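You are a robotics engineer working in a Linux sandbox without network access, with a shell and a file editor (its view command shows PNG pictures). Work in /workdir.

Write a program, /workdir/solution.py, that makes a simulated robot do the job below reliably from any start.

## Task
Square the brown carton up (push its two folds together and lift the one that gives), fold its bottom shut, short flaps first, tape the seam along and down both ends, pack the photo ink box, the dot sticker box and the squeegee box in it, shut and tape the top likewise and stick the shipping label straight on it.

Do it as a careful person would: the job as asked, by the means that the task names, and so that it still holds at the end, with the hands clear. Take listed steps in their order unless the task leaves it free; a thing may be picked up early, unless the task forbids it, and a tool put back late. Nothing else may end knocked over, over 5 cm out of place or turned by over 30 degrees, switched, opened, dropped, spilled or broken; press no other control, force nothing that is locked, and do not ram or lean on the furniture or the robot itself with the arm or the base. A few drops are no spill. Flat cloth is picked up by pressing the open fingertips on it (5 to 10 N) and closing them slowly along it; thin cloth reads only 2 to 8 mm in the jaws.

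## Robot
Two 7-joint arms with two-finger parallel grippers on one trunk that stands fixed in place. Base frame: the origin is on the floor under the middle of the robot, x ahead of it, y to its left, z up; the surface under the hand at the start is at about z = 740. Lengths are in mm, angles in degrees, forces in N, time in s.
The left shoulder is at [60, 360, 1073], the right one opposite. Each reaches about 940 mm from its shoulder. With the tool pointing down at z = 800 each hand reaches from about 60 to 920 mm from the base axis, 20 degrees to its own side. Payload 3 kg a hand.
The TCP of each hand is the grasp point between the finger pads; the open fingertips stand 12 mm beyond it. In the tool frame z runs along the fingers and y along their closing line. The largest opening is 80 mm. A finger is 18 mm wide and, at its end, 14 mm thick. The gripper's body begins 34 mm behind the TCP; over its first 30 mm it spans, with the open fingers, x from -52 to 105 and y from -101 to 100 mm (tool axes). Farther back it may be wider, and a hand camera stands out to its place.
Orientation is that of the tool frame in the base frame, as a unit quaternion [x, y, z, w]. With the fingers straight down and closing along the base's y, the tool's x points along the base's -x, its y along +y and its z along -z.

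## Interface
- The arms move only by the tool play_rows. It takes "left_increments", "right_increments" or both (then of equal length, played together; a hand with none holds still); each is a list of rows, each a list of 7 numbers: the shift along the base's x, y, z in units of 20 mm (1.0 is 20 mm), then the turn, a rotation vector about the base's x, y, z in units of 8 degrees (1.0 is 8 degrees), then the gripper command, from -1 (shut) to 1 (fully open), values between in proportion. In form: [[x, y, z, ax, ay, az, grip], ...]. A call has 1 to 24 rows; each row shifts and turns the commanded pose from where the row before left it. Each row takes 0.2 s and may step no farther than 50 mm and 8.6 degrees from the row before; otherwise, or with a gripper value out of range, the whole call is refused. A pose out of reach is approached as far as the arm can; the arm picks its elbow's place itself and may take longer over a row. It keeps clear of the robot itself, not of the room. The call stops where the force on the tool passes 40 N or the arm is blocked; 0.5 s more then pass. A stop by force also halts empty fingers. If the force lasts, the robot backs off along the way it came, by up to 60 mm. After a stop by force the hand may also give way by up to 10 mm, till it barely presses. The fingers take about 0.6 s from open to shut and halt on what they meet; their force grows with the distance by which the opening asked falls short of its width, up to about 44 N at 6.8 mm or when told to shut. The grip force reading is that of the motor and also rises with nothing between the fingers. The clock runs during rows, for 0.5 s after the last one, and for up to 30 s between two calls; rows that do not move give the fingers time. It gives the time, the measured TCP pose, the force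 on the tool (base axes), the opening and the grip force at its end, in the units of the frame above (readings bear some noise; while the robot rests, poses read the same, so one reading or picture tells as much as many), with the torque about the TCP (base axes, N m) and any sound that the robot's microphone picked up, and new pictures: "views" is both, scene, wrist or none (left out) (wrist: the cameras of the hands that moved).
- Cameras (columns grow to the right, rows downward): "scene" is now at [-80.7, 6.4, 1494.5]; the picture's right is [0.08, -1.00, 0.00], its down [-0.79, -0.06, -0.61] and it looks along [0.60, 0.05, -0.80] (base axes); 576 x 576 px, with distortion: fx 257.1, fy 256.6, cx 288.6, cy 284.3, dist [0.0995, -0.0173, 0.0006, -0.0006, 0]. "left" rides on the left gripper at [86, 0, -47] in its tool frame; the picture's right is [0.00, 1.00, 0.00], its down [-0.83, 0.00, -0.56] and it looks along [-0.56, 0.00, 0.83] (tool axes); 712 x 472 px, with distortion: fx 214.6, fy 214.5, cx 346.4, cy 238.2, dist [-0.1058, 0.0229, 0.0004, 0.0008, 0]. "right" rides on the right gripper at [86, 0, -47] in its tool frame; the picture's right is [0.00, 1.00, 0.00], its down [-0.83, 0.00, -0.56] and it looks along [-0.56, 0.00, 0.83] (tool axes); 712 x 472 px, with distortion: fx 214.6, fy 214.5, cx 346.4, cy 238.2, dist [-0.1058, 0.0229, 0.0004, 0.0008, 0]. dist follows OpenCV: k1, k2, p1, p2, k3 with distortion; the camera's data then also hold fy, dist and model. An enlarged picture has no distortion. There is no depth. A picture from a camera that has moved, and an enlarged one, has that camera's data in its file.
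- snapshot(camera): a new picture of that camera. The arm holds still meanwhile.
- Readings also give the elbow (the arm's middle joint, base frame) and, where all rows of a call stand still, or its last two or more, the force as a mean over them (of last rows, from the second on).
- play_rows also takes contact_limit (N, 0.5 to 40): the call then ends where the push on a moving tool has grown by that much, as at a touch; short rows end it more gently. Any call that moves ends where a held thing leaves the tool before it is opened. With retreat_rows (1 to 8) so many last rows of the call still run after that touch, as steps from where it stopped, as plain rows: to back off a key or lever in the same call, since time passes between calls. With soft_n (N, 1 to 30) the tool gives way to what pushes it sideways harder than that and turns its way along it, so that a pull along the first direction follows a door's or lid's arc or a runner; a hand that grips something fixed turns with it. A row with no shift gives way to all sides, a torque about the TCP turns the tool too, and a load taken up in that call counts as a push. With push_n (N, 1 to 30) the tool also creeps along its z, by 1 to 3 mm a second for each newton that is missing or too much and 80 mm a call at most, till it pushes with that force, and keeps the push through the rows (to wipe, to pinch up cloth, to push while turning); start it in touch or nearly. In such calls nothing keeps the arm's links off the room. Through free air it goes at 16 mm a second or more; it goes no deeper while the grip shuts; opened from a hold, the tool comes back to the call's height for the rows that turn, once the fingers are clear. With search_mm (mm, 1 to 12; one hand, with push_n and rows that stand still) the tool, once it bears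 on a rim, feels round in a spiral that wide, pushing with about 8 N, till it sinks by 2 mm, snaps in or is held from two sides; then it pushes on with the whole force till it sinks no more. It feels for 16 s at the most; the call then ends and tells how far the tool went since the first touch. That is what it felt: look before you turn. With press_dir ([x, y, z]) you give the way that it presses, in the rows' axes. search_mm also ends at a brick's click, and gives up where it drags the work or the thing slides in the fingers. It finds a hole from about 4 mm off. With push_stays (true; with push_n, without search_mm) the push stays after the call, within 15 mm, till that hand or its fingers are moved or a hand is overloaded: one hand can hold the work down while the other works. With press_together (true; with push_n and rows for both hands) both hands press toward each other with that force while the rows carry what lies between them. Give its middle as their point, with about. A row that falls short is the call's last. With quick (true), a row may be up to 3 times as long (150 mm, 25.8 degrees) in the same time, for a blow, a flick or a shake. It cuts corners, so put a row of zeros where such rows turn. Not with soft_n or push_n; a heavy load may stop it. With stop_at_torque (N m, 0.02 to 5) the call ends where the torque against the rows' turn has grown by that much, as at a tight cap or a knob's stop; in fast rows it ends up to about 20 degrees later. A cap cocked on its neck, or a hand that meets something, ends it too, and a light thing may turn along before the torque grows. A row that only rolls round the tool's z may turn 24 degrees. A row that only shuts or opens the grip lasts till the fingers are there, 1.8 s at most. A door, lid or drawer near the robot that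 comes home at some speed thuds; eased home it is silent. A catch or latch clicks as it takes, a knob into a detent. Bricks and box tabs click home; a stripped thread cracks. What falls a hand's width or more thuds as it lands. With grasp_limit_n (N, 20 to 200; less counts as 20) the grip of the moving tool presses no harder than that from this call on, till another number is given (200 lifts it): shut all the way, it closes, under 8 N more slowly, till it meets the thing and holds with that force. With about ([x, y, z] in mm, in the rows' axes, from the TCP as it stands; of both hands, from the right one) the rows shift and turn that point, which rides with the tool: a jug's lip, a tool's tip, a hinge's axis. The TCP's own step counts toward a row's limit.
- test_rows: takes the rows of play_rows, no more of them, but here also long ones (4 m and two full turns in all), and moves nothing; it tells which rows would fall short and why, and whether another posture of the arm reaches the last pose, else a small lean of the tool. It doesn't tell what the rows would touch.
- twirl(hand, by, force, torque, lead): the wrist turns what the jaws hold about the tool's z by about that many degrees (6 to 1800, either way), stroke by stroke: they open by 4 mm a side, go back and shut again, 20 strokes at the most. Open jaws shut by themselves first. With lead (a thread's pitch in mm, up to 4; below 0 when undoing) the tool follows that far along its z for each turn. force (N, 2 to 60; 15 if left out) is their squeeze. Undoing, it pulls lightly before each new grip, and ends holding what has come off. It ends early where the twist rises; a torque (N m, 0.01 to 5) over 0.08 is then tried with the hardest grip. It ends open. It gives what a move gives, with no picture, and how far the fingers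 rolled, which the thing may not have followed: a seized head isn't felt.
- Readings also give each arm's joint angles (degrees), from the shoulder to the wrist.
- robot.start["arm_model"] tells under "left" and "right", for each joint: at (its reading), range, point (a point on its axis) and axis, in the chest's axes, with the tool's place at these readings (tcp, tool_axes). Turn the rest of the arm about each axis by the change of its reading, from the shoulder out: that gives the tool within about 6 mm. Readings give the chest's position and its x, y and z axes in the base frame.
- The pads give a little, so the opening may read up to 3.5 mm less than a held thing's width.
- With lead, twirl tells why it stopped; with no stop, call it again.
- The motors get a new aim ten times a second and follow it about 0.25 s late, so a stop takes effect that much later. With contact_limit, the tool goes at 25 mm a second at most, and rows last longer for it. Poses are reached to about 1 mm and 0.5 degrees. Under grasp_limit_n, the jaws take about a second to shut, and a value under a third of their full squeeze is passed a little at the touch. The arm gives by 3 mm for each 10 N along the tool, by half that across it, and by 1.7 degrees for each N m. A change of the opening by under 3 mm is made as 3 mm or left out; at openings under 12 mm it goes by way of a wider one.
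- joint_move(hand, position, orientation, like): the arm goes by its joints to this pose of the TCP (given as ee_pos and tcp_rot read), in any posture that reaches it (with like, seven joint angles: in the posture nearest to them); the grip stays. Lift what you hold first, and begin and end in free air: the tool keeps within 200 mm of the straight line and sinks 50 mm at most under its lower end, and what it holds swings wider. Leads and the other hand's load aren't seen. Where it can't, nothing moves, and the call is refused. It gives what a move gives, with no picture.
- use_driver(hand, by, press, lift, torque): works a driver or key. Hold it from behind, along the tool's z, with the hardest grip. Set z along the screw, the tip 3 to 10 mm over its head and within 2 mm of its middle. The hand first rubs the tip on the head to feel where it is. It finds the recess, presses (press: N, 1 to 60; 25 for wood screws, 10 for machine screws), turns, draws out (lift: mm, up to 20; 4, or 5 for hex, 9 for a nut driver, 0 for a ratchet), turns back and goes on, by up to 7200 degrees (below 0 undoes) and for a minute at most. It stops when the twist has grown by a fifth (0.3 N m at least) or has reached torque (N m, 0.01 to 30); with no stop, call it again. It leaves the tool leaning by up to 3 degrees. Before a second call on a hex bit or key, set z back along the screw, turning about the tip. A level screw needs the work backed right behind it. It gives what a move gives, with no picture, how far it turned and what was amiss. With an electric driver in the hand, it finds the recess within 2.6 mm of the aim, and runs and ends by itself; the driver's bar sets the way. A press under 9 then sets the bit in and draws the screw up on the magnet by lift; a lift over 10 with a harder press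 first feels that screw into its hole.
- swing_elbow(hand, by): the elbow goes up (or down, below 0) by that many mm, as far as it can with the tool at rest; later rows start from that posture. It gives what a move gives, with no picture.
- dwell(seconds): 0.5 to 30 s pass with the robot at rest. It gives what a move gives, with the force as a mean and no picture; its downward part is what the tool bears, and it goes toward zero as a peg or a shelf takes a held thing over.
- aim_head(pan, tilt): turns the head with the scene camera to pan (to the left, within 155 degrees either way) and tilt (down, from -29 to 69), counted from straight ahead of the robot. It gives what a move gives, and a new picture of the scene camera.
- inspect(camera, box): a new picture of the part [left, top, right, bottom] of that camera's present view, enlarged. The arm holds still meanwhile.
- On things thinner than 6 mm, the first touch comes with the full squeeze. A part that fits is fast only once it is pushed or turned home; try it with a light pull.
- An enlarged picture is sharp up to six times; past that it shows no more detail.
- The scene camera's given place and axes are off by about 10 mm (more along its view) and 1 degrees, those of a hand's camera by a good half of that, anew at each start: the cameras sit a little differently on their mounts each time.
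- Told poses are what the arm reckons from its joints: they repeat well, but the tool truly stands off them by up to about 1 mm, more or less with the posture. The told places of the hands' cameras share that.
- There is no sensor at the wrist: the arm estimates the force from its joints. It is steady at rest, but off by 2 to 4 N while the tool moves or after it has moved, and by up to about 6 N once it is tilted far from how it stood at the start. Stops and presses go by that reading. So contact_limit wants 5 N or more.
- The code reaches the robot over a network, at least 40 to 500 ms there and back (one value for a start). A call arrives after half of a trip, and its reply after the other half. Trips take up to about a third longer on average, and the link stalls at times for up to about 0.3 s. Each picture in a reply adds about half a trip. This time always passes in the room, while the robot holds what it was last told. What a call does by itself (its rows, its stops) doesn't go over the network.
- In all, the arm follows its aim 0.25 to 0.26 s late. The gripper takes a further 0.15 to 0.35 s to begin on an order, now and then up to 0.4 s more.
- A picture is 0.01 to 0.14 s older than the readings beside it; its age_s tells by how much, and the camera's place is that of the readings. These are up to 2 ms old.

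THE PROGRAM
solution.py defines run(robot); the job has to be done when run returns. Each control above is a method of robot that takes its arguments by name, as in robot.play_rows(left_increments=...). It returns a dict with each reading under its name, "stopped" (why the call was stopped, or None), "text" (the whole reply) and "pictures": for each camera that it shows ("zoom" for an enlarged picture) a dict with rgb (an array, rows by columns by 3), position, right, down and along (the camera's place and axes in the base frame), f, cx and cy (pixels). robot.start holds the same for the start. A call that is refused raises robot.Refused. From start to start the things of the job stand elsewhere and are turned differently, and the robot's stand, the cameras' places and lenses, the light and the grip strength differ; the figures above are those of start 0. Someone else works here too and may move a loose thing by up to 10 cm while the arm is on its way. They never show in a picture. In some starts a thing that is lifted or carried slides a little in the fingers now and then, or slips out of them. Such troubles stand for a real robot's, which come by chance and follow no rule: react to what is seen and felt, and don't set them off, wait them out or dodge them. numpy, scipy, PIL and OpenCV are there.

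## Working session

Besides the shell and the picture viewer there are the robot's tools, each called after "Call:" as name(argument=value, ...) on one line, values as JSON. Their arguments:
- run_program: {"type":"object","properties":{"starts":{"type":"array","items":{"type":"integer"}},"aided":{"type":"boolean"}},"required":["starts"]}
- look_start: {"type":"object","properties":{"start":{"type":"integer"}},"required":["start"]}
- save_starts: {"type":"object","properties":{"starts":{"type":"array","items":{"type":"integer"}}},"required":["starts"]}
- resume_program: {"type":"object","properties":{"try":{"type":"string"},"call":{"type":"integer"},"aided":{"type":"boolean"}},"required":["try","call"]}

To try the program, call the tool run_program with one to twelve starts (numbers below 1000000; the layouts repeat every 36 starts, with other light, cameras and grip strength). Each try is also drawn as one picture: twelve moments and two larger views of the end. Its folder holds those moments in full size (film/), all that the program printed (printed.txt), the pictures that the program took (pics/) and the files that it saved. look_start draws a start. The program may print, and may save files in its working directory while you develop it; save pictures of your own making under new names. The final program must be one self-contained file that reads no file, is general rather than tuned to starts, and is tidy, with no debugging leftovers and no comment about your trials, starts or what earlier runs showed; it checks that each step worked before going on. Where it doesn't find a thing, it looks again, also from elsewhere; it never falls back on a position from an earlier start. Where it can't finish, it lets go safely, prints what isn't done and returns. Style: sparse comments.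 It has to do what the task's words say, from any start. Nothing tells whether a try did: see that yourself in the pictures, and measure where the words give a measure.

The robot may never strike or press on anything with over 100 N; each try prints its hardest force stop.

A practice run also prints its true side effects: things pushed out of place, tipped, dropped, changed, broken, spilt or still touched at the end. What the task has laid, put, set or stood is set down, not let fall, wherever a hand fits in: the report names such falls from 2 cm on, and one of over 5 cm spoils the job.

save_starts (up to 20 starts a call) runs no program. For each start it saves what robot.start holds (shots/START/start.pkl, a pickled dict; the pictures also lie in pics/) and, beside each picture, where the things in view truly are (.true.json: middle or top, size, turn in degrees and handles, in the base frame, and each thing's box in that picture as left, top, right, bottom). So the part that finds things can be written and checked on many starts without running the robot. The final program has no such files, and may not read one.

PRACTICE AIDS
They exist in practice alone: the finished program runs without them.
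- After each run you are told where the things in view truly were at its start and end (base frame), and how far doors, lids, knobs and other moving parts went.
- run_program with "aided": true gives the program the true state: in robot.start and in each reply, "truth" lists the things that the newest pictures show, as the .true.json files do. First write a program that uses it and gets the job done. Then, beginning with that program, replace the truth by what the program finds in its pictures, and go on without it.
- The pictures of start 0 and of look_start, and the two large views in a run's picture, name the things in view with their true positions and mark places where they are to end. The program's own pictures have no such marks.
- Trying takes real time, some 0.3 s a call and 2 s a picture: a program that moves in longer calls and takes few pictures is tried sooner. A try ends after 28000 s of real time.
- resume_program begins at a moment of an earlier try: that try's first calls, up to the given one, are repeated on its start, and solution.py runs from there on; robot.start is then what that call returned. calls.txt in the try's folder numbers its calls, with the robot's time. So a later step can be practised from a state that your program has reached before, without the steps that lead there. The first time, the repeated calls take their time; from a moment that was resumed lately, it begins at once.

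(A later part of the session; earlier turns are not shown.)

```bash
cd /workdir; for f in st/*.py; do echo "#### $f"; cat $f; done
```

```text
#### st/10_erect.py
def drag(b,S):
    T=things(b.r.start); S['O']=O=A(205,-164,740)
    C=A(*T['brown carton']['centre'][:2],740); y0=T['brown carton']['yaw']
    C1=O+U*345+V*135
    def hands(C,y,z):
        u=hd(y); return dict(left=(C-u*55+Z*z,lean(u,15),0),right=(C+u*190+Z*z,lean(-u,0,False),0))
    b.quiet=True
    b.go(**hands(C,y0,50)); b.go(**hands(C,y0,20),step=10)
    b.go(**hands(C1,-45,20),step=20)
    b.go(**hands(C1,-45,50)); S['C']=C1
    state(b,'dragged',C1); print(C1)
sn=lambda a:np.sin(np.radians(a)); cs=lambda a:np.cos(np.radians(a))
def opening(b,S):
    C=S['C']; u=U
    def L(x,t,z=0):
        R=lean(u,t); return (C+u*(x-105)+Z*(2.2+18*sn(t)+z)-12*R[:,2]+9*R[:,0],R,50)
    RR=lean(-u,-4,False)
    def Rt(x,a,z=0): return (C+u*(x+105+150*cs(a)+9)+Z*(3.5+150*sn(a)+5.5+z),RR,50)
    def both(a):
        x=80*np.clip((a-25)/65,0,1)**1.3; t=6+32*np.clip((a-45)/45,0,1); sq=np.interp(a,[8,25,40],[9,3,0])
        return L(x+sq*0.8,t,np.interp(a,[10,30],[0,2.5])),Rt(x-sq*1.2,a,-8*np.clip((a-45)/45,0,1))
    def run(al):
        w=[both(a) for a in al]; b.play({'left':[x[0] for x in w],'right':[x[1] for x in w]})
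    b.quiet=True
    b.go(left=L(-12,6,25),right=Rt(12,2,25))
    b.go(left=L(-12,6,1),right=Rt(12,2),step=10)
    b.go(left=L(0,6),right=Rt(0,2),step=6)
    b.quiet=False
    b.go(*both(2),step=3)
    run(np.linspace(2,25,11)[1:])
    state(b,'a25',C+u*75)
    run(25+67*ease(14))
    state(b,'a90',C+u*75)
    b.play({'right':[Rt(80,a,-8) for a in 92-62*ease(10)]})
    b.go(right=(b.pos('right')+u*20+Z*100,),left=(b.pos('left')-u*40+Z*120,lean(u,10)))
    S['T']=state(b,'rel',C+u*75)
def stand(b,S):
    T=S['T']; f=T['brown carton back bottom flap']; al=T['brown carton left wall']['now']
    C=A(*T['brown carton']['centre'][:2],740); u=hd(T['brown carton']['yaw']); v=np.cross(Z,u)
    off=150*np.cos(np.radians(al)); hgt=150*np.sin(np.radians(al))
    p=C+u*(off/2)-v*102+Z*(f['centre'][2]-740)
    R=frame(v,-u)
    b.quiet=True
    b.go(left=(A(430,200,1050),),right=(p-v*140+u*60+Z*160,lean(v,0)@Rz(90))); J(b)
    b.go(right=(p-v*70+Z*10,R,60)); J(b)
    b.go(right=(p,R),step=20)
    b.quiet=False
    b.go(right=(None,None,0),hold=2)
    b.go(right=(p+Z*120,R))
    state(b,'lifted',C+Z*150)
    Q=Rax(u,-90); rel=-v*102+Z*(hgt/2+1.75)   # TCP from the carton's middle
    W=S['O']+U*400+V*150; S['W']=W
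    b.go(right=(W+Z*170+Q@rel,Q@R)); J(b)
    state(b,'hang',W+Z*100)
    b.go(right=(W+Z*126+Q@rel,Q@R),step=15)
    S['T']=state(b,'down',W+Z*100); print(W)
    for n,t in S['T'].items():
        if 'brown' in n: print(n,t.get('centre'),t.get('now'),t.get('pivot'))
def pinch(W,a,yaw=-45,z=0,g=0,t=18,e=62):
    u=hd(yaw); v=np.cross(Z,u); d=75*cs(a)*u+(75*sn(a)+1.75)*v
    return dict(left=(W-d-u*e+Z*(240+z),lean(u,t),g),right=(W+d+u*e+Z*(240+z),lean(-u,t),g))
def shear(b,W,a0,a1,**k):
    w=[pinch(W,a,**k) for a in a0+(a1-a0)*ease(int(abs(a1-a0)/7)+3)]
    b.play({h:[x[h] for x in w] for h in ('left','right')})
def grab(b,S):
    W=S['W']; b.quiet=True
    b.go(right=(None,None,50),hold=2)
    b.go(right=(b.pos('right')+Z*70,))
    T=state(b,'free',W+Z*100); a=T['brown carton left wall']['now']
    b.go(**pinch(W,a,z=55,g=34,e=55,t=28)); J(b)
    b.go(**pinch(W,a,g=34,e=55,t=28),step=25)
    b.go(**pinch(W,a,g=12,e=55,t=28))
    b.go(**pinch(W,a,g=12,e=75,t=28),step=10)
    b.go(**pinch(W,a,e=75,t=28)); S['a']=a
    state(b,'pinched',W+Z*100)
def where(T):
    W=(A(*T['brown carton']['centre'])+A(*T['brown carton back wall']['centre']))/2; W[2]=740
    return W,180-T['brown carton back wall']['now'],T['brown carton']['yaw']
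def both(b,w,**k): return b.play({h:[x[h] for x in w] for h in ('left','right')},**k)
def square(b,S):
    W=S['W']; a=S['a']; b.quiet=True; yaw=-60
    W1=S["O"]+U*340+V*165
    k=dict(e=75,t=28)
    both(b,[pinch(W+(W1-W)*x,a+(92-a)*x,-45+(yaw+45)*x,z=4*min(1,4*x,4-4*x),**k) for x in ease(14)]); W=S['W']=W1
    shear(b,W,92,133,yaw=yaw,**k); J(b)
    state(b,'over',W+Z*100)
    shear(b,W,133,92,yaw=yaw,**k)
    b.go(**pinch(W,92,yaw,g=40,**k))
    b.go(**pinch(W,92,yaw,g=40,z=60,e=100,t=27))
    S['W'],S['a'],S['yaw']=where(state(b,'free',W+Z*100)); S['H']=173.5
def short(b,S):
    W,s,H=S['W'],hd(S['yaw']),S['H']; b.quiet=True; t=10
    def one(h,x,z):
        d=s if h=='left' else -s
        zt=d*sn(t)-Z*cs(t); up=d*cs(t)+Z*sn(t)
        return (W+d*(x-105)+Z*(H+z)-40*up-12*zt,frame(zt,hd(S['yaw']-90)),80)
    pose=lambda x,z:{h:one(h,x,z) for h in ('left','right')}
    b.go(**pose(-30,130)); J(b)
    b.go(**pose(-25,58))
    path=[(-16,58),(-4,56),(8,52),(20,45),(30,35),(36,22),(38,8),(36,-4),(32,-13),(28,-19),(25,-22)]
    b.quiet=False
    both(b,[pose(*p) for p in path]); J(b)
    both(b,[pose(*p) for p in [(25,-15),(25,0),(25,20),(20,50),(10,90),(0,110)]])
    S['W'],S['a'],S['yaw']=where(state(b,'short',W+Z*150))
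#### st/20_long.py
def tip(p,R,g=0):
    return (p-12*R[:,2]+Z*(9*abs(R[2,0])+(g/2+14)*abs(R[2,1])),R,g)
def axes(S,dz=0):
    t=-hd(S['yaw']); c=np.cross(t,Z); o=S['W']+Z*(S['H']+dz)
    return t,c,lambda a,w,z:o+t*a+c*w+Z*z
FOLD=[(-20,59),(-10,59),(0,57),(10,52),(19,43),(26,33),(31,22),(35,11),(37,4),(37,1)]
def long(b,S):
    t,c,P=axes(S,3.5); b.quiet=True
    R0=lean(c,4); RL=S['RL']=lean(Rz(25)@-c,45); RR=lean(c,25)
    b.go(right=tip(P(0,-36,110),R0,80),left=tip(P(70,130,100),RL)); J(b)
    b.go(right=tip(P(0,-36,-19),R0,80),left=tip(P(70,110,58),RL),step=30); b.quiet=False
    b.play({'left':[tip(P(70,75-x,z),RL) for x,z in FOLD]})
    b.go(left=tip(P(70,38,-4),RL),right=tip(P(-5,-36,100),R0,80)); b.quiet=True
    b.go(right=tip(P(-50,-120,90),RR))
    b.go(right=tip(P(-50,-105,58),RR)); b.quiet=False
    b.play({'right':[tip(P(-50,x-75,z),RR) for x,z in FOLD+[(37,-1)]]}); J(b)
    state(b,'near',S['W']+Z*150); b.quiet=True
    b.go(left=tip(P(70,38,35),RL,70))
    b.go(left=tip(P(52,0,35),RL,70)); b.quiet=False
    b.go(left=tip(P(52,0,-4),RL,70),step=15)
    b.go(right=tip(P(-120,-80,150),RR))
    S['W'],S['a'],S['yaw']=where(state(b,'held',S['W']+Z*150))
#### st/30_gun.py
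GX,LAM=35,30
def gunpose(P,s,psi):
    x=-cs(psi)*s-sn(psi)*Z; y=-sn(psi)*s+cs(psi)*Z; z=np.cross(x,y)
    return P-(235-GX)*x+33*y, frame(-z*cs(LAM)+x*sn(LAM),-x),0
SWEEP=[(-150,-10,102),(-112,-46,108),(-112,5,108),(-105,9,80),(-40,10,80),(110,9,75),(135,14,60),(130,-4,36),(114,-55,34),(124,-58,64)]
def gun(b,S):
    G=S['O']+A(622,-399,29)+hd(50)*GX; R=lean(hd(50),LAM); b.quiet=True
    t,c,P=axes(S,7); path=[gunpose(P(a,0,z),t,psi) for a,z,psi in SWEEP]; up=(G+Z*300-hd(50)*100,R,0)
    via=gunpose(P(-200,0,40),Rz(-45)@t,90); print([round(glide(*x)[3]) for x in ((up,via),(via,path[0]))])
    ready(b,'right',[(G+Z*200-hd(50)*40,R,60),(G,R),up,via]+path,avoid=False)
    b.go(right=(G+Z*40,R,60))
    b.go(right=(G,R,60),step=15); b.quiet=False
    b.go(right=(G,R,0),hold=2); b.quiet=True
    b.go(right=up); J(b)
    b.go(right=via); J(b)
    ready(b,'right',path,avoid=False); J(b)
def park(b,S):
    G=S['O']+A(622,-399,29)+hd(50)*GX; R=lean(hd(50),LAM); b.quiet=True
    t,c,P=axes(S,7); b.go(right=gunpose(P(-200,0,40),Rz(-45)@t,90))
    b.go(right=(G+Z*300-hd(50)*100,R,0)); J(b)
    b.go(right=(G+Z*40,R,0)); b.quiet=False
    b.go(right=(G+Z*1.5,R,0),step=8)
    b.go(right=(None,None,60),hold=2); b.quiet=True
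    b.go(right=(G+Z*220-hd(50)*60,R,60)); print(things(b.r.snapshot(camera='scene')).get('red tape gun'))
#### st/40_tape.py
def roller(s,psi,N,T=2):
    # s: length along the tape from the seam's middle; an edge counts as 20
    k=np.sign(s); e=abs(s)-108.5; nu=k*90*np.clip(e/20,0,1)
    n=A(sn(nu),cs(nu)); p=A(k*min(abs(s),108.5),-max(e-20,0))+12*n
    F=N*n-T*A(n[1],-n[0]); x=A(-cs(psi),-sn(psi)); y=A(-sn(psi),cs(psi))
    r=(235-GX)*y+33*x; M=F@r-3.5*(125-GX)*cs(psi)
    return p-0.25*(F+A(0,-3.5))-4.4e-5*M*r
def tape(b,S):
    t,c,P=axes(S,7); b.quiet=True; RL=S['RL']
    g=lambda a,z,psi:gunpose(P(a,0,z),t,psi)
    def run(*K):
        W=[]
        for k0,k1 in zip(K,K[1:]):
            n=int(max(abs(k1[0]-k0[0])/(3.5 if 108<abs(k0[0]+k1[0])/2<129 else 9),abs(k1[1]-k0[1])/5))+1
            for i in range(n):
                k=A(*k0)+(A(*k1)-k0)*(i+1)/n; W.append(g(*roller(*k),k[1]))
        b.play({'right':W}); print('  ',K[-1],roller(*K[-1]).round(1),b.force('right').round(),b.last['right_torque'],b.last['right_grip_width'],b.force('left').round())
    b.go(right=g(-135,-48,108))
    run((-178,108,-6,0),(-177,108,0,0),(-176,108,4.5,0))
    run((-176,108,4.5),(-128.5,108,4.5))
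    run((-128.5,108,4.5),(-118,92,4.5),(-108.5,80,9),(-40,80,11))
    b.go(left=tip(P(55,10,25),RL,70)); b.go(left=tip(P(40,58,20),RL)); b.go(left=tip(P(40,58,-10),RL),step=8); J(b)
    run((-40,80,11),(60,78,11),(108.5,76,10)); state(b,'top',P(0,0,0),50)
def tape2(b,S):
    t,c,P=axes(S,7); b.quiet=True; RL=S['RL']
    g=lambda a,z,psi:gunpose(P(a,0,z),t,psi)
    def run(*K):
        W=[]
        for k0,k1 in zip(K,K[1:]):
            n=int(max(abs(k1[0]-k0[0])/(3.5 if 108<abs(k0[0]+k1[0])/2<129 else 9),abs(k1[1]-k0[1])/5))+1
            for i in range(n):
                k=A(*k0)+(A(*k1)-k0)*(i+1)/n; W.append(g(*roller(*k),k[1]))
        b.play({'right':W}); print('  ',K[-1],roller(*K[-1]).round(1),b.force('right').round(),b.last['right_torque'],b.last['right_grip_width'],b.force('left').round())
    for K in ([(119,9,75),(124,9,73),(130,11,68),(135,13,60)],[(136,10,52),(135,6,44),(134,2,38),(132,-2,34),(128,-3,34)],[(124,-3,34),(120,-3,34),(117,-3,34),(114.5,-3,34)]):
        b.play({'right':[g(*k) for k in K]}); print('  ',K[-1],b.force('right').round(),b.last['right_torque'],b.last['right_grip_width'])
    run((138,34,7),(160,34,7))
    run((160,34,7),(190,34,7)); J(b); state(b,'wall',P(60,0,0),50)
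    for k in ((119,-58,46),(121,-58,56),(123,-58,64)):
        b.go(right=g(*k),turn=5); print('  ',k,b.force('right').round(),b.last['right_torque'],b.last['right_grip_width'])
    J(b); b.go(right=g(150,-45,60)); b.go(right=g(150,60,75))
    b.go(right=g(-120,90,95)); b.go(left=(b.pos('left')+Z*80+t*100,))
    S['W'],S['a'],S['yaw']=where(state(b,'taped',P(0,0,0),50))
#### st/50_flip.py
HANDS=('left','right')
def clamp(h,M,yaw,phi,tau,squeeze):
    t=-hd(yaw); d=-t if h=='left' else t; up=Rax(t,phi)@Z
    R=frame(d*cs(tau)-up*sn(tau),-up)
    return M-d*(108.5-squeeze+9*abs(sn(tau)))-12*R[:,2],R,80
def flippath(h,W0,y0,W1,y1,squeeze):
    Wm=(W0+W1)/2; out=[]
    for k in ease(9): out.append(clamp(h,W0+(Wm-W0)*k*k+Z*(100+110*k),y0+(-90-y0)*k,0,46-10*k,squeeze))
    for k in ease(27): out.append(clamp(h,Wm+Z*210,-90,180*k,36-66*k,squeeze))
    for k in 1-ease(10): out.append(clamp(h,W1+(Wm-W1)*k*k+Z*(94+116*k),y1+(-90-y1)*k,180,6*k-36,squeeze))
    return out
def flip(b,S):
    W0,a,y0=where(state(b,'',S['W']+Z*100)); y0+=(a-90)/2; W1=S['O']+U*410+V*150; y1=-66; b.quiet=True
    at=lambda s,z=0:{h:clamp(h,W0+Z*(100+z),y0,0,46,s) for h in HANDS}
    for h in HANDS: ready(b,h,[at(-50,110)[h],at(0)[h]]+flippath(h,W0,y0,W1,y1,0)[::3])
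    b.go(**at(-20)); J(b); b.quiet=False
    b.go(**at(0),step=10); b.go(**at(6),step=3)
    w={h:flippath(h,W0,y0,W1,y1,6) for h in HANDS}
    b.play(w); state(b,'flip',W0+Z*150)
    at=lambda s,z=0:{h:clamp(h,W1+Z*(85+z),y1,180,-36,s) for h in HANDS}
    b.go(**at(4),step=3); b.go(**at(-5),step=5); b.quiet=True; J(b)
    b.go(**at(-50,30)); b.go(**at(-70,200))
    S['W'],S['a'],S['yaw']=where(state(b,'flipped',W1+Z*100)); print(S['W'],W1)
#### st/60_pack.py
def flarepose(h,S,longs,phi,up=0):
    t,c,P=axes(S); k=1 if h=='left' else -1; r=54
    d=-k*c if longs else k*t
    R=lean(c,0) if not longs else lean(-t,35,False) if h=='left' else Rax(t,-10)@lean(t,0,False)
    p=P(15*longs,0,3.5*longs)+d*((76.75 if longs else 106.75)+r*sn(phi)-2*cs(phi))+Z*(r*cs(phi)+2*sn(phi)+9*abs(R[2,0])+up)
    return p+40*R[:,1]*np.sign(R[:,1]@d)-12*R[:,2],R,80
def flare(b,S):
    S['H']=101.5; b.quiet=True
    for longs,far in ((0,118),(1,118)):
        at=lambda phi,up=0:{h:flarepose(h,S,longs,phi,up) for h in HANDS}
        for h in HANDS: ready(b,h,[at(-12,90)[h],at(0)[h],at(far)[h]])
        b.go(**at(-12),step=25); J(b); b.quiet=False
        both(b,[at(x) for x in -12+(far+12)*ease(14)]); state(b,'out',S['W']+Z*100)
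        both(b,[at(x) for x in far-75*ease(7)]); b.quiet=True
        b.go(**at(far-75,100))
        S['W'],S['a'],S['yaw']=where(state(b,'flared',S['W']+Z*100))
ITEMS={'photo ink box':(105,42,42),'dot sticker box':(58,56,38),'squeegee box':(90,54,24)}
def putpose(S,size,depth,roll,a,base,off,lam=20):
    t,c,P=axes(S); l,w,h=size; Q=Rax(c,roll); R=Q@lean(c,lam,False)
    tip_=S['W']+t*a+Z*(base+w/2*abs(sn(roll))+h/2*cs(roll))+Q@(Z*(h/2-depth)+c*off)
    return tip_-12*R[:,2],R
def block(p,yaw,size): return A(p[0],p[1],740+size[2]/2),Rz(yaw),A(*size)/2
def pack(b,S):
    b.quiet=True; T=things(b.r.start); lam=14
    b.go(left=(A(400,200,1150),))
    for name,depth,roll,a,base,off in (('squeegee box',13,0,0,13,5),('photo ink box',14,24,57,14,5),('dot sticker box',15,0,0,37,5)):
        size=ITEMS[name]; it=T[name]; B=plates(S['W'],S['yaw'],(-55,-55),(-55,-55))
        B['feeder']=block(T['label feeder']['centre'],T['label feeder']['yaw'],(120,118,75))
        put=putpose(S,size,depth,roll,a,base,off,lam); over=(put[0]+Z*170,put[1]); C=[]
        print(name,clear(put+(size[1]+10,),B))
        for k in (0,180):
            d=hd(it['yaw']+k); R=lean(d,lam,False); p=A(*it['centre'][:2],740+size[2]-depth)+d*off-12*R[:,2]
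            path=[(p+Z*200,R,80),(p,R),(p+Z*200,R),over,put]; ch=chain(b,'right')
            sc=ch.follow(between(path),ch.postures(*path[0][:2],b.q('right')))[1].max(); gap=clear((p,R,80),B)[0]
            C.append((min(sc,25)+min(gap[0],20)*2,k,sc,gap,path))
        _,k,sc,gap,path=max(C,key=lambda c:c[0]); print([c[1:4] for c in C]); p,R=path[1]
        ready(b,'right',path); b.go(right=(p+Z*30,R,80)); b.go(right=(p,R,80),step=15); b.go(right=(p,R,0),hold=2); b.show(['right'])
        b.go(right=path[2]); b.go(right=over); b.snap('right'); b.go(right=(put[0]+Z*70,)); b.quiet=False
        b.go(right=put,step=10,contact_limit=8); b.go(right=(None,None,size[1]+10),hold=2); b.quiet=True; b.snap('right')
        b.go(right=(put[0]+Z*60,),step=20); b.go(right=over)
        print(things(b.r.snapshot(camera='right')).get(name)); state(b,'packed',S['W']+Z*100)
#### st/70_top.py
def short2(b,S):
    W,s,H=S['W'],hd(S['yaw']),S['H']; b.quiet=True; t=10
    def one(h,x,z):
        d=s if h=='left' else -s
        zt=d*sn(t)-Z*cs(t); up=d*cs(t)+Z*sn(t)
        return (W+d*(x-105)+Z*(H+z)-40*up-12*zt,frame(zt,hd(S['yaw']-90)),80)
    pose=lambda x,z:{h:one(h,x,z) for h in HANDS}
    path=[(-86,20),(-76,30),(-61,44),(-43,53),(-28,57),(-16,58),(-4,56),(8,52),(20,45),(30,35),(36,22),(38,8),(36,-4),(32,-13),(28,-19),(25,-22)]
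    for h in ('right','left'): ready(b,h,[one(h,-98,130),one(h,-98,20)]+[one(h,*p) for p in path[::3]])
    b.go(**pose(-98,20)); J(b)
    b.quiet=False
    both(b,[pose(*p) for p in path]); J(b); state(b,'in',W+Z*100)
    both(b,[pose(*p) for p in [(25,-15),(25,0),(25,20),(20,50),(10,90),(0,110)]])
    S['W'],S['a'],S['yaw']=where(state(b,'short',W+Z*100))
def slide(b,S):
    W0,y0=S['W'],S['yaw']; W1=S['O']+U*345+V*190; y1=-64; b.quiet=True
    at=lambda k,s,z=0:{h:clamp(h,W0+(W1-W0)*k+Z*(70+z),y0+(y1-y0)*k,180,-46,s) for h in HANDS}
    for h in HANDS: ready(b,h,[at(0,-50,130)[h],at(0,0)[h],at(1,0)[h]])
    b.go(**at(0,-20)); J(b); b.quiet=False
    b.go(**at(0,0),step=10); b.go(**at(0,4),step=3)
    b.go(**at(1,4),step=20); b.go(**at(1,-5),step=5); b.quiet=True
    b.go(**at(1,-50,130))
    S['W'],S['a'],S['yaw']=where(state(b,'slid',W1+Z*100)); print(S['W'],W1)
def long2(b,S):
    t,c,P=axes(S,3.5); b.quiet=True
    R0=lean(c,10); RL=S['RL']=lean(Rz(25)@-c,45); RR=lean(c,25); F=[(-75,22),(-58,32),(-45,42),(-32,52)]+FOLD
    L=lambda x,z:tip(P(70,75-x,z),lean(Rz(np.interp(x,[-75,10],[55,25]))@-c,45))
    ready(b,'left',[L(-95,110),L(-90,22)]+[L(x,z) for x,z in F[::4]]); J(b); b.last=b.r.swing_elbow(hand='left',by=150); J(b); print(b.last['left_elbow'])
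    b.go(right=tip(P(-60,-44,140),R0,80)); b.last=b.r.swing_elbow(hand='right',by=150); J(b); b.go(right=tip(P(0,-44,110),R0,80))
    b.go(right=tip(P(0,-44,-19),R0,80),left=L(-90,22),step=30); b.quiet=False
    b.play({'left':[L(x,z) for x,z in [(-83,22),(-75,22),(-66,27)]+F[1:]]}); b.show()
    S['W'],S['a'],S['yaw']=where(state(b,'far',S['W']+Z*100)); t,c,P=axes(S,3.5)
    b.go(left=tip(P(70,38,-4),RL),right=tip(P(-5,-44,100),R0,80)); b.quiet=True
    b.go(right=tip(P(-50,-175,90),RR))
    b.go(right=tip(P(-50,-165,22),RR)); b.quiet=False
    b.play({'right':[tip(P(-50,x-75,z),RR) for x,z in F+[(37,-1)]]}); J(b)
    S['W'],S['a'],S['yaw']=where(state(b,'near',S['W']+Z*100)); t,c,P=axes(S,3.5); b.quiet=True
    b.go(left=tip(P(70,38,35),RL,70))
    b.go(left=tip(P(52,0,35),RL,70)); b.quiet=False
    b.go(left=tip(P(52,0,-4),RL,70),step=15)
    b.go(right=tip(P(-120,-80,150),RR))
    S['W'],S['a'],S['yaw']=where(state(b,'held',S['W']+Z*100))
def gun2(b,S): gun(b,S)
def tape3(b,S): tape(b,S)
def tape4(b,S):
    t,c,P=axes(S,7); b.quiet=True
    g=lambda a,z,psi:gunpose(P(a,0,z),t,psi)
    def run(*K):
        W=[]
        for k0,k1 in zip(K,K[1:]):
            n=int(max(abs(k1[0]-k0[0])/(3.5 if 108<abs(k0[0]+k1[0])/2<129 else 9),abs(k1[1]-k0[1])/5))+1
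            for i in range(n):
                k=A(*k0)+(A(*k1)-k0)*(i+1)/n; W.append(g(*roller(*k),k[1]))
        b.play({'right':W}); print('  ',K[-1],roller(*K[-1]).round(1),b.force('right').round(),b.last['right_torque'],b.last['right_grip_width'],b.force('left').round())
    for K in ([(119,9,75),(124,9,73),(130,11,68),(135,13,60)],[(136,10,52),(135,6,44),(134,2,38),(132,-2,34),(128,-3,34)],[(124,-3,34),(120,-3,34),(117,-3,34),(114.5,-3,34)]):
        b.play({'right':[g(*k) for k in K]}); print('  ',K[-1],b.force('right').round(),b.last['right_torque'],b.last['right_grip_width'])
    run((138,34,7),(160,34,7))
    run((160,34,7),(182,34,7)); J(b); state(b,'wall',P(60,0,0),50)
    b.go(right=g(140,-40,40)); b.go(right=g(195,-10,55)); b.go(right=g(170,60,75))
    b.go(right=g(-120,90,95)); b.go(left=(b.pos('left')+Z*80+t*100,))
    S['W'],S['a'],S['yaw']=where(state(b,'taped',P(0,0,0),50))
def park2(b,S): park(b,S)
#### st/80_test.py
def labelpose(tip_,d,pitch,g,side=1):
    z=d*cs(pitch)-Z*sn(pitch); return tip_-12*z,frame(z,side*np.cross(Z,d)),g
def look(b,tag,h,P):
    r=b.r.snapshot(camera=h); print(tag,things(r).get('shipping label'),b.force(h).round(),b.last[h+'_grip_width'])
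def test(b,S):
    v=hd(45); E=A(548,11,815)-v*57; b.quiet=True; h='left'
    b.go(right=(A(600,-450,1100),))
    C=[]
    for side in (1,-1):
        L=lambda x,z,g,p=40:labelpose(E+v*x+Z*z,v,p,g,side)
        path=[L(-20,150,40),L(-20,0,40),L(18,0,40),L(-30,100,0)]; ch=chain(b,h)
        C.append((ch.follow(between(path),ch.postures(*path[0][:2],b.q(h)))[1].max(),side))
    print(C); side=max(C)[1]
    L=lambda x,z,g,p=40:labelpose(E+v*x+Z*z,v,p,g,side)
    ready(b,h,[L(-20,150,40),L(-20,0,40),L(18,0,40),L(-30,100,0)])
    b.go(left=L(-20,0,40)); b.go(left=L(18,0,40),step=10); look(b,'in',h,E); state(b,'',E,25)
    b.go(left=L(18,0,0),hold=3); look(b,'shut',h,E); state(b,'',E,25)
    for x,z in ((13,8),(5,20),(-5,40),(-25,70),(-40,120)):
        b.go(left=L(x,z,0),step=8); look(b,(x,z),h,E)
    state(b,'',E+Z*80,35)
    b.go(left=L(-40,150,0,10)); look(b,'flat',h,E); state(b,'',E+Z*120,35)
#### st/99_run.py
def run(robot):
    stages(robot,[park,test],first='park',run='039_start1')
```

```bash
cd /workdir; ls runs/057_start1 runs/057_start1/pics; cat runs/057_start1/printed.txt | cut -c1-260 | head -60; cat dev/bik.py; cat dev/mont.py dev/lg.py
```

```text
runs/057_start1:
calls.txt
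film
film.png
log.jsonl
pics
printed.txt
solution.py
test.pkl

runs/057_start1/pics:
126_scene.json
126_scene.png
132_left.json
132_left.png
133_zoom.json
133_zoom.png
135_left.json
135_left.png
136_zoom.json
136_zoom.png
138_left.json
138_left.png
140_left.json
140_left.png
142_left.json
142_left.png
145_left.json
145_left.png
147_left.json
147_left.png
148_zoom.json
148_zoom.png
150_left.json
150_left.png
151_zoom.json
151_zoom.png
[(np.float64(30.0), 1), (np.float64(30.0), -1)]
  ready left direct 30 False
in {'name': 'shipping label', 'centre': [548.0, 11.0, 815.0], 'size': [76.0, 114.0, 0.0], 'yaw': -45.0, 'tilt': 0, 'foot_top_z': [814.0, 816.0]} [-2. -0. -0.] 40.1
 [491.0, -319.0, 866.0] -54.0 90 kbf90 ktf1 kw92 fbf90 lbf90 ltf-1 lw88 rbf90 rw88
shut {'name': 'shipping label', 'centre': [549.0, 11.0, 821.0], 'size': [76.0, 114.0, 0.0], 'yaw': -45.0, 'tilt': 0, 'foot_top_z': [815.0, 828.0]} [-6.  1. 14.] 5.8
 [491.0, -319.0, 866.0] -54.0 90 kbf90 ktf1 kw92 fbf90 lbf90 ltf-1 lw88 rbf90 rw88
(13, 8) {'name': 'shipping label', 'centre': [550.0, 13.0, 826.0], 'size': [76.0, 114.0, 0.0], 'yaw': -45.0, 'tilt': 0, 'foot_top_z': [815.0, 836.0]} [ 4.  8. 10.] 1.7
(5, 20) {'name': 'shipping label', 'centre': [541.0, 4.0, 829.0], 'size': [76.0, 114.0, 0.0], 'yaw': -45.0, 'tilt': 4, 'foot_top_z': [815.0, 842.0]} [-0.  3. -2.] 0.3
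(-5, 40) {'name': 'shipping label', 'centre': [533.0, -4.0, 839.0], 'size': [76.0, 114.0, 0.0], 'yaw': -45.0, 'tilt': 24, 'foot_top_z': [815.0, 863.0]} [-2.  3. -1.] 0.3
(-25, 70) {'name': 'shipping label', 'centre': [513.0, -24.0, 854.0], 'size': [76.0, 114.0, 0.0], 'yaw': -45.0, 'tilt': 44, 'foot_top_z': [815.0, 892.0]} [-1.  2. -1.] 0.3
(-40, 120) {'name': 'shipping label', 'centre': [499.0, -38.0, 899.0], 'size': [76.0, 114.0, 0.0], 'yaw': -45.0, 'tilt': 51, 'foot_top_z': [857.0, 942.0]} [-0.  2. -1.] 0.3
 [491.0, -319.0, 866.0] -54.0 90 kbf90 ktf1 kw92 fbf90 lbf90 ltf-1 lw88 rbf90 rw88
flat {'name': 'shipping label', 'centre': [507.0, -30.0, 944.0], 'size': [76.0, 114.0, 0.0], 'yaw': -45.0, 'tilt': 27, 'foot_top_z': [922.0, 966.0]} [-1.  1. -2.] 0.3
 [491.0, -319.0, 866.0] -54.0 90 kbf90 ktf1 kw92 fbf90 lbf90 ltf-1 lw88 rbf90 rw88
== test call 121 real 69
exec(open('/workdir/dev/off.py').read())
sn=lambda a:np.sin(np.radians(a)); cs=lambda a:np.cos(np.radians(a))
def bfk(a,q):
    n=len(q); R=np.tile(np.eye(3),(n,1,1)); t=np.zeros((n,3)); P=np.empty((n,7,3)); W=np.empty((n,7,3))
    an=np.radians(q-a.q0); s_,c_=np.sin(an),1-np.cos(an)
    for i in range(7):
        P[:,i]=R@a.P[i]+t; W[:,i]=R@a.W[i]
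        R=R+R@(s_[:,i,None,None]*a.K[i]+c_[:,i,None,None]*a.K2[i]); t=P[:,i]-R@a.P[i]
    return R@a.tcp+t,R@a.R,P,W
def bik(a,p,R,q,it,center=0.15):
    mid=a.lim.mean(1); half=(a.lim[:,1]-a.lim[:,0])/2
    for k in range(it+1):
        p1,R1,P,W=bfk(a,q)
        e=np.concatenate([(p-p1)/300,Rot.from_matrix(R@R1.transpose(0,2,1)).as_rotvec()],1)
        if k==it: break
        Jt=np.concatenate([np.cross(W,p1[:,None]-P)/300,W],2); J=Jt.transpose(0,2,1)
        x=(q-mid)/half; w=1/(1+150*np.clip(abs(x)-0.85,0,1))
        n=-center*x**5*(k<it-2)
        Jw=Jt*w[:,:,None]
        y=np.linalg.solve(J@Jw+1e-3*np.eye(6),(e-(J@n[...,None])[...,0])[...,None])
        dq=(Jw@y)[...,0]+n
        dq*=np.minimum(1,0.4/(abs(dq).max(1,keepdims=True)+1e-9))
        q=np.clip(q+np.degrees(dq),a.lim[:,0]+1,a.lim[:,1]-1)
    return q,300*np.linalg.norm(e,axis=1),P
def scan(tag,h,f,cs_=CORNERS,v=0,sd=None):
    a=ARM[h]; S=np.array(sd if sd is not None else seeds(h),float); m=len(S)
    paths=[f(C) for C in cs_]; K=len(paths[0])
    pp=lambda i:(np.repeat([x[i][0] for x in paths],m,0),np.repeat([x[i][1] for x in paths],m,0))
    q=np.tile(S,(len(cs_),1)); p,R=pp(0); q,err,P=bik(a,p,R,q,40)
    mg=np.minimum(q-a.lim[:,0],a.lim[:,1]-q).min(1); el=P[:,3,2]; Q=[q]
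    for i in range(1,K):
        p1,R1=pp(i); rv=Rot.from_matrix(R1@R.transpose(0,2,1)).as_rotvec()
        n=int(max(np.linalg.norm(p1-p,axis=1).max()/70,np.linalg.norm(rv,axis=1).max()/0.3))+1
        for k in range(1,n+1):
            q,e,P=bik(a,p+(p1-p)*k/n,Rot.from_rotvec(rv*k/n).as_matrix()@R,q,7)
            err=np.maximum(err,e); mg=np.minimum(mg,np.minimum(q-a.lim[:,0],a.lim[:,1]-q).min(1)); el=np.minimum(el,P[:,3,2])
        p,R=p1,R1; Q.append(q)
    sc=np.where(err<6,np.minimum(mg,25)+np.minimum(el-1150,0)*0.1+el*0.005,-1e3).reshape(-1,m); o=[]
    for c in range(len(cs_)):
        j=c*m+sc[c].argmax(); o.append('--' if sc[c].max()<-500 else '%d/%d'%(mg[j],el[j]))
        if v and c<v and sc[c].max()>-500: print(np.array([x[j] for x in Q]).round().astype(int))
    print(tag,h[0],' '.join(o),flush=True)
def gunpose(P,s,psi,gx,lam):
    x=-cs(psi)*s-sn(psi)*Z; y=-sn(psi)*s+cs(psi)*Z; z=np.cross(x,y)
    o=P-235*x+33*y
    return o+gx*x, frame(-z*cs(lam)+x*sn(lam),-x)
def balls(h,q,g=0):
    p,R,P,W=ARM[h].fk(q); o=[]; W[::2]*=1 if h=='right' else -1
    def cap(a,b,r,n,name): o.extend((a+(b-a)*k,r,name) for k in np.linspace(0,1,n))
    cap(P[1]-60*W[1],P[1]+60*W[1],60,3,'l2'); cap(P[2]-220*W[2],P[2]-70*W[2],60,4,'l3'); cap(P[3]-60*W[3],P[3]+60*W[3],60,3,'l4')
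    cap(P[4]-310*W[4],P[4]-210*W[4],60,3,'l5'); cap(P[4]-200*W[4]-70*W[5],P[4]-20*W[4]-80*W[5],30,6,'l5b')
    cap(P[5]-70*W[5],P[5]+10*W[5],60,3,'l6'); cap(P[6]-160*W[6],P[6]-27*W[6],44,5,'l7')
    T=lambda *v:p+R@A(*v)
    cap(T(0,-78,-62),T(0,78,-62),25,7,'hand'); cap(T(0,-70,-82),T(0,70,-82),28,6,'hand'); cap(T(-38,0,-62),T(-38,0,-72),17,2,'block'); cap(T(90,0,-64),T(90,0,-72),19,2,'cam')
    for sg in (1,-1): cap(T(0,sg*(g/2+7),4),T(0,sg*(g/2+14),-28),10,3,'finger')
    return np.array([x[0] for x in o]),np.array([x[1] for x in o]),[x[2] for x in o]
def gap(ql,qr,gl=0,gr=0):
    a,ra,na=balls('left',ql,gl); b,rb,nb=balls('right',qr,gr)
    d=np.linalg.norm(a[:,None]-b[None],axis=2)-ra[:,None]-rb[None]; i,j=np.unravel_index(d.argmin(),d.shape)
    return int(d[i,j]),na[i],nb[j]
def sols(h,path,sd=None,center=0.15):
    a=ARM[h]; q=np.array(sd if sd is not None else seeds(h),float); m=len(q)
    pp=lambda i:(np.repeat([path[i][0]],m,0),np.repeat([path[i][1]],m,0))
    p,R=pp(0); q,err,P=bik(a,p,R,q,40,center); Q=[q]
    mg=np.minimum(q-a.lim[:,0],a.lim[:,1]-q).min(1); el=P[:,3,2]
    for i in range(1,len(path)):
        p1,R1=pp(i); rv=Rot.from_matrix(R1@R.transpose(0,2,1)).as_rotvec()
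        n=int(max(np.linalg.norm(p1-p,axis=1).max()/70,np.linalg.norm(rv,axis=1).max()/0.3))+1
        for k in range(1,n+1):
            q,e,P=bik(a,p+(p1-p)*k/n,Rot.from_rotvec(rv*k/n).as_matrix()@R,q,7,center)
            err=np.maximum(err,e); mg=np.minimum(mg,np.minimum(q-a.lim[:,0],a.lim[:,1]-q).min(1)); el=np.minimum(el,P[:,3,2])
        p,R=p1,R1; Q.append(q)
    Q=np.array(Q); ok=np.where(err<6)[0]
    sc=np.minimum(mg,25)+np.minimum(el-1150,0)*0.1+el*0.005
    return [(mg[j],el[j],Q[:,j]) for j in sorted(ok,key=lambda j:-sc[j])]
GB=np.array([(x,0,18) for x in (-50,-25,0,25,50)]+[(127+30*cs(a),25+30*sn(a),32) for a in range(0,360,45)]+[(x,-15,32) for x in (90,130,170,200,225)])
def gunballs(P,s,psi):
    x=-cs(psi)*s-sn(psi)*Z; y=-sn(psi)*s+cs(psi)*Z
    return P+(GB[:,:1]-235)*x+(GB[:,1:2]+33)*y,GB[:,2]
def step(a,p,R,q,it):
    for k in range(it+1):
        p1,R1,P,W=bfk(a,q)
        e=np.concatenate([(p-p1)/1000,Rot.from_matrix(R@R1.transpose(0,2,1)).as_rotvec()],1)
        if k==it: break
        Jt=np.concatenate([np.cross(W,p1[:,None]-P)/1000,W],2)
        dq=(Jt@np.linalg.solve(Jt.transpose(0,2,1)@Jt+1e-5*np.eye(6),e[...,None]))[...,0]
        q=q+np.degrees(dq*np.minimum(1,0.4/(abs(dq).max(1,keepdims=True)+1e-9)))
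    return q,1000*np.linalg.norm(e[:,:3],axis=1)+300*np.linalg.norm(e[:,3:],axis=1),P
def starts(h,pose,n=150,rng=np.random.default_rng(0)):
    a=ARM[h]; q=a.lim[:,0]+(a.lim[:,1]-a.lim[:,0])*rng.uniform(0.1,0.9,(n,7))
    q,e,P=bik(a,pose[0][None],pose[1][None],q,30,0); q=q[e<2]; keep=[]
    for x in q:
        if all(abs(x-y).max()>9 for y in keep): keep.append(x)
    return np.array(keep).reshape(-1,7)
def follow(h,path,q):
    a=ARM[h]; Q=[q]; p,R=path[0]; mg=np.minimum(q-a.lim[:,0],a.lim[:,1]-q); err=np.zeros(len(q)); el=np.full(len(q),2e3); pole=el.copy()
    for p1,R1 in path[1:]:
        rv=Rot.from_matrix(R1@R.T).as_rotvec(); n=int(max(np.linalg.norm(p1-p)/30,np.linalg.norm(rv)/0.12))+1
        for k in range(1,n+1):
            q,e,P=step(a,(p+(p1-p)*k/n)[None],(Rot.from_rotvec(rv*k/n).as_matrix()@R)[None],q,2)
            err=np.maximum(err,e); mg=np.minimum(mg,np.minimum(q-a.lim[:,0],a.lim[:,1]-q)); el=np.minimum(el,P[:,3,2]); pole=np.minimum(pole,np.linalg.norm(P[:,3,:2]-A(-110,0),axis=1))
        p,R=p1,R1; Q.append(q)
    return np.array(Q),mg,err,el,pole
def plan(h,path):
    q=starts(h,path[0])
    if not len(q): return []
    Q,mg,err,el,pole=follow(h,path,q)
    sc=np.minimum(np.minimum(mg.min(1),30),np.minimum((el-950)/5,(pole-170)/3))-(err>5)*100
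    return [(sc[j],mg[j].argmin()+1,el[j],pole[j],Q[:,j]) for j in np.argsort(-sc)]
def gunpose(P,s,psi,gx=45,lam=35):
    x=-cs(psi)*s-sn(psi)*Z; y=-sn(psi)*s+cs(psi)*Z; z=np.cross(x,y)
    return P-(235-gx)*x+33*y-4*z, frame(-z*cs(lam)+x*sn(lam),-x)
import sys,glob
from PIL import Image, ImageDraw
# mont.py cols width files...
cols=int(sys.argv[1]); w=int(sys.argv[2]); fs=[f for a in sys.argv[3:] for f in sorted(glob.glob(a))]
ims=[Image.open(f).convert('RGB') for f in fs]
ims=[i.resize((w,int(i.height*w/i.width)),Image.LANCZOS) for i in ims]
rows=[ims[i:i+cols] for i in range(0,len(ims),cols)]
H=[max(i.height for i in r) for r in rows]
W=Image.new('RGB',(cols*w,sum(H))); y=0;k=0
for r,h in zip(rows,H):
    for j,i in enumerate(r):
        W.paste(i,(j*w,y)); ImageDraw.Draw(W).text((j*w+3,y+3),fs[k].split('/')[-1],fill=(255,255,0)); k+=1
    y+=h
W.save('/workdir/pics/m.png'); print(W.size,len(fs))
import json,sys,glob,numpy as np
d=sys.argv[1]; d=sorted(glob.glob('/workdir/runs/*'))[-1] if d=='-' else glob.glob('/workdir/runs/%s*'%d)[0]
a,b=int(sys.argv[2]),int(sys.argv[3]); hs=sys.argv[4:] or ['left','right']
for l in open(d+'/log.jsonl'):
    n,k,kw,x,t=json.loads(l)
    if a<=n<=b and 'left_ee_pos' in x:
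        print(n,k,x['t'],*['%s %s F%s q%s w%s'%(h[0],x[h+'_ee_pos'],np.round(x[h+'_wrist_force']).astype(int),np.round(x[h+'_joint angles']).astype(int),x[h+'_grip_width']) for h in hs],x['stopped'],{k:v for k,v in x.items() if not k.startswith(('left_','right_','chest','head','left joints','right joints')) and k not in('t','stopped')})
```

```bash
cd /workdir; python3 dev/mont.py 3 520 "runs/057_start1/pics/133_zoom.png" "runs/057_start1/pics/136_zoom.png" "runs/057_start1/pics/148_zoom.png" "runs/057_start1/pics/151_zoom.png" "runs/057_start1/pics/132_left.png" "runs/057_start1/pics/147_left.png"
```

```text
(1560, 1040) 6
```

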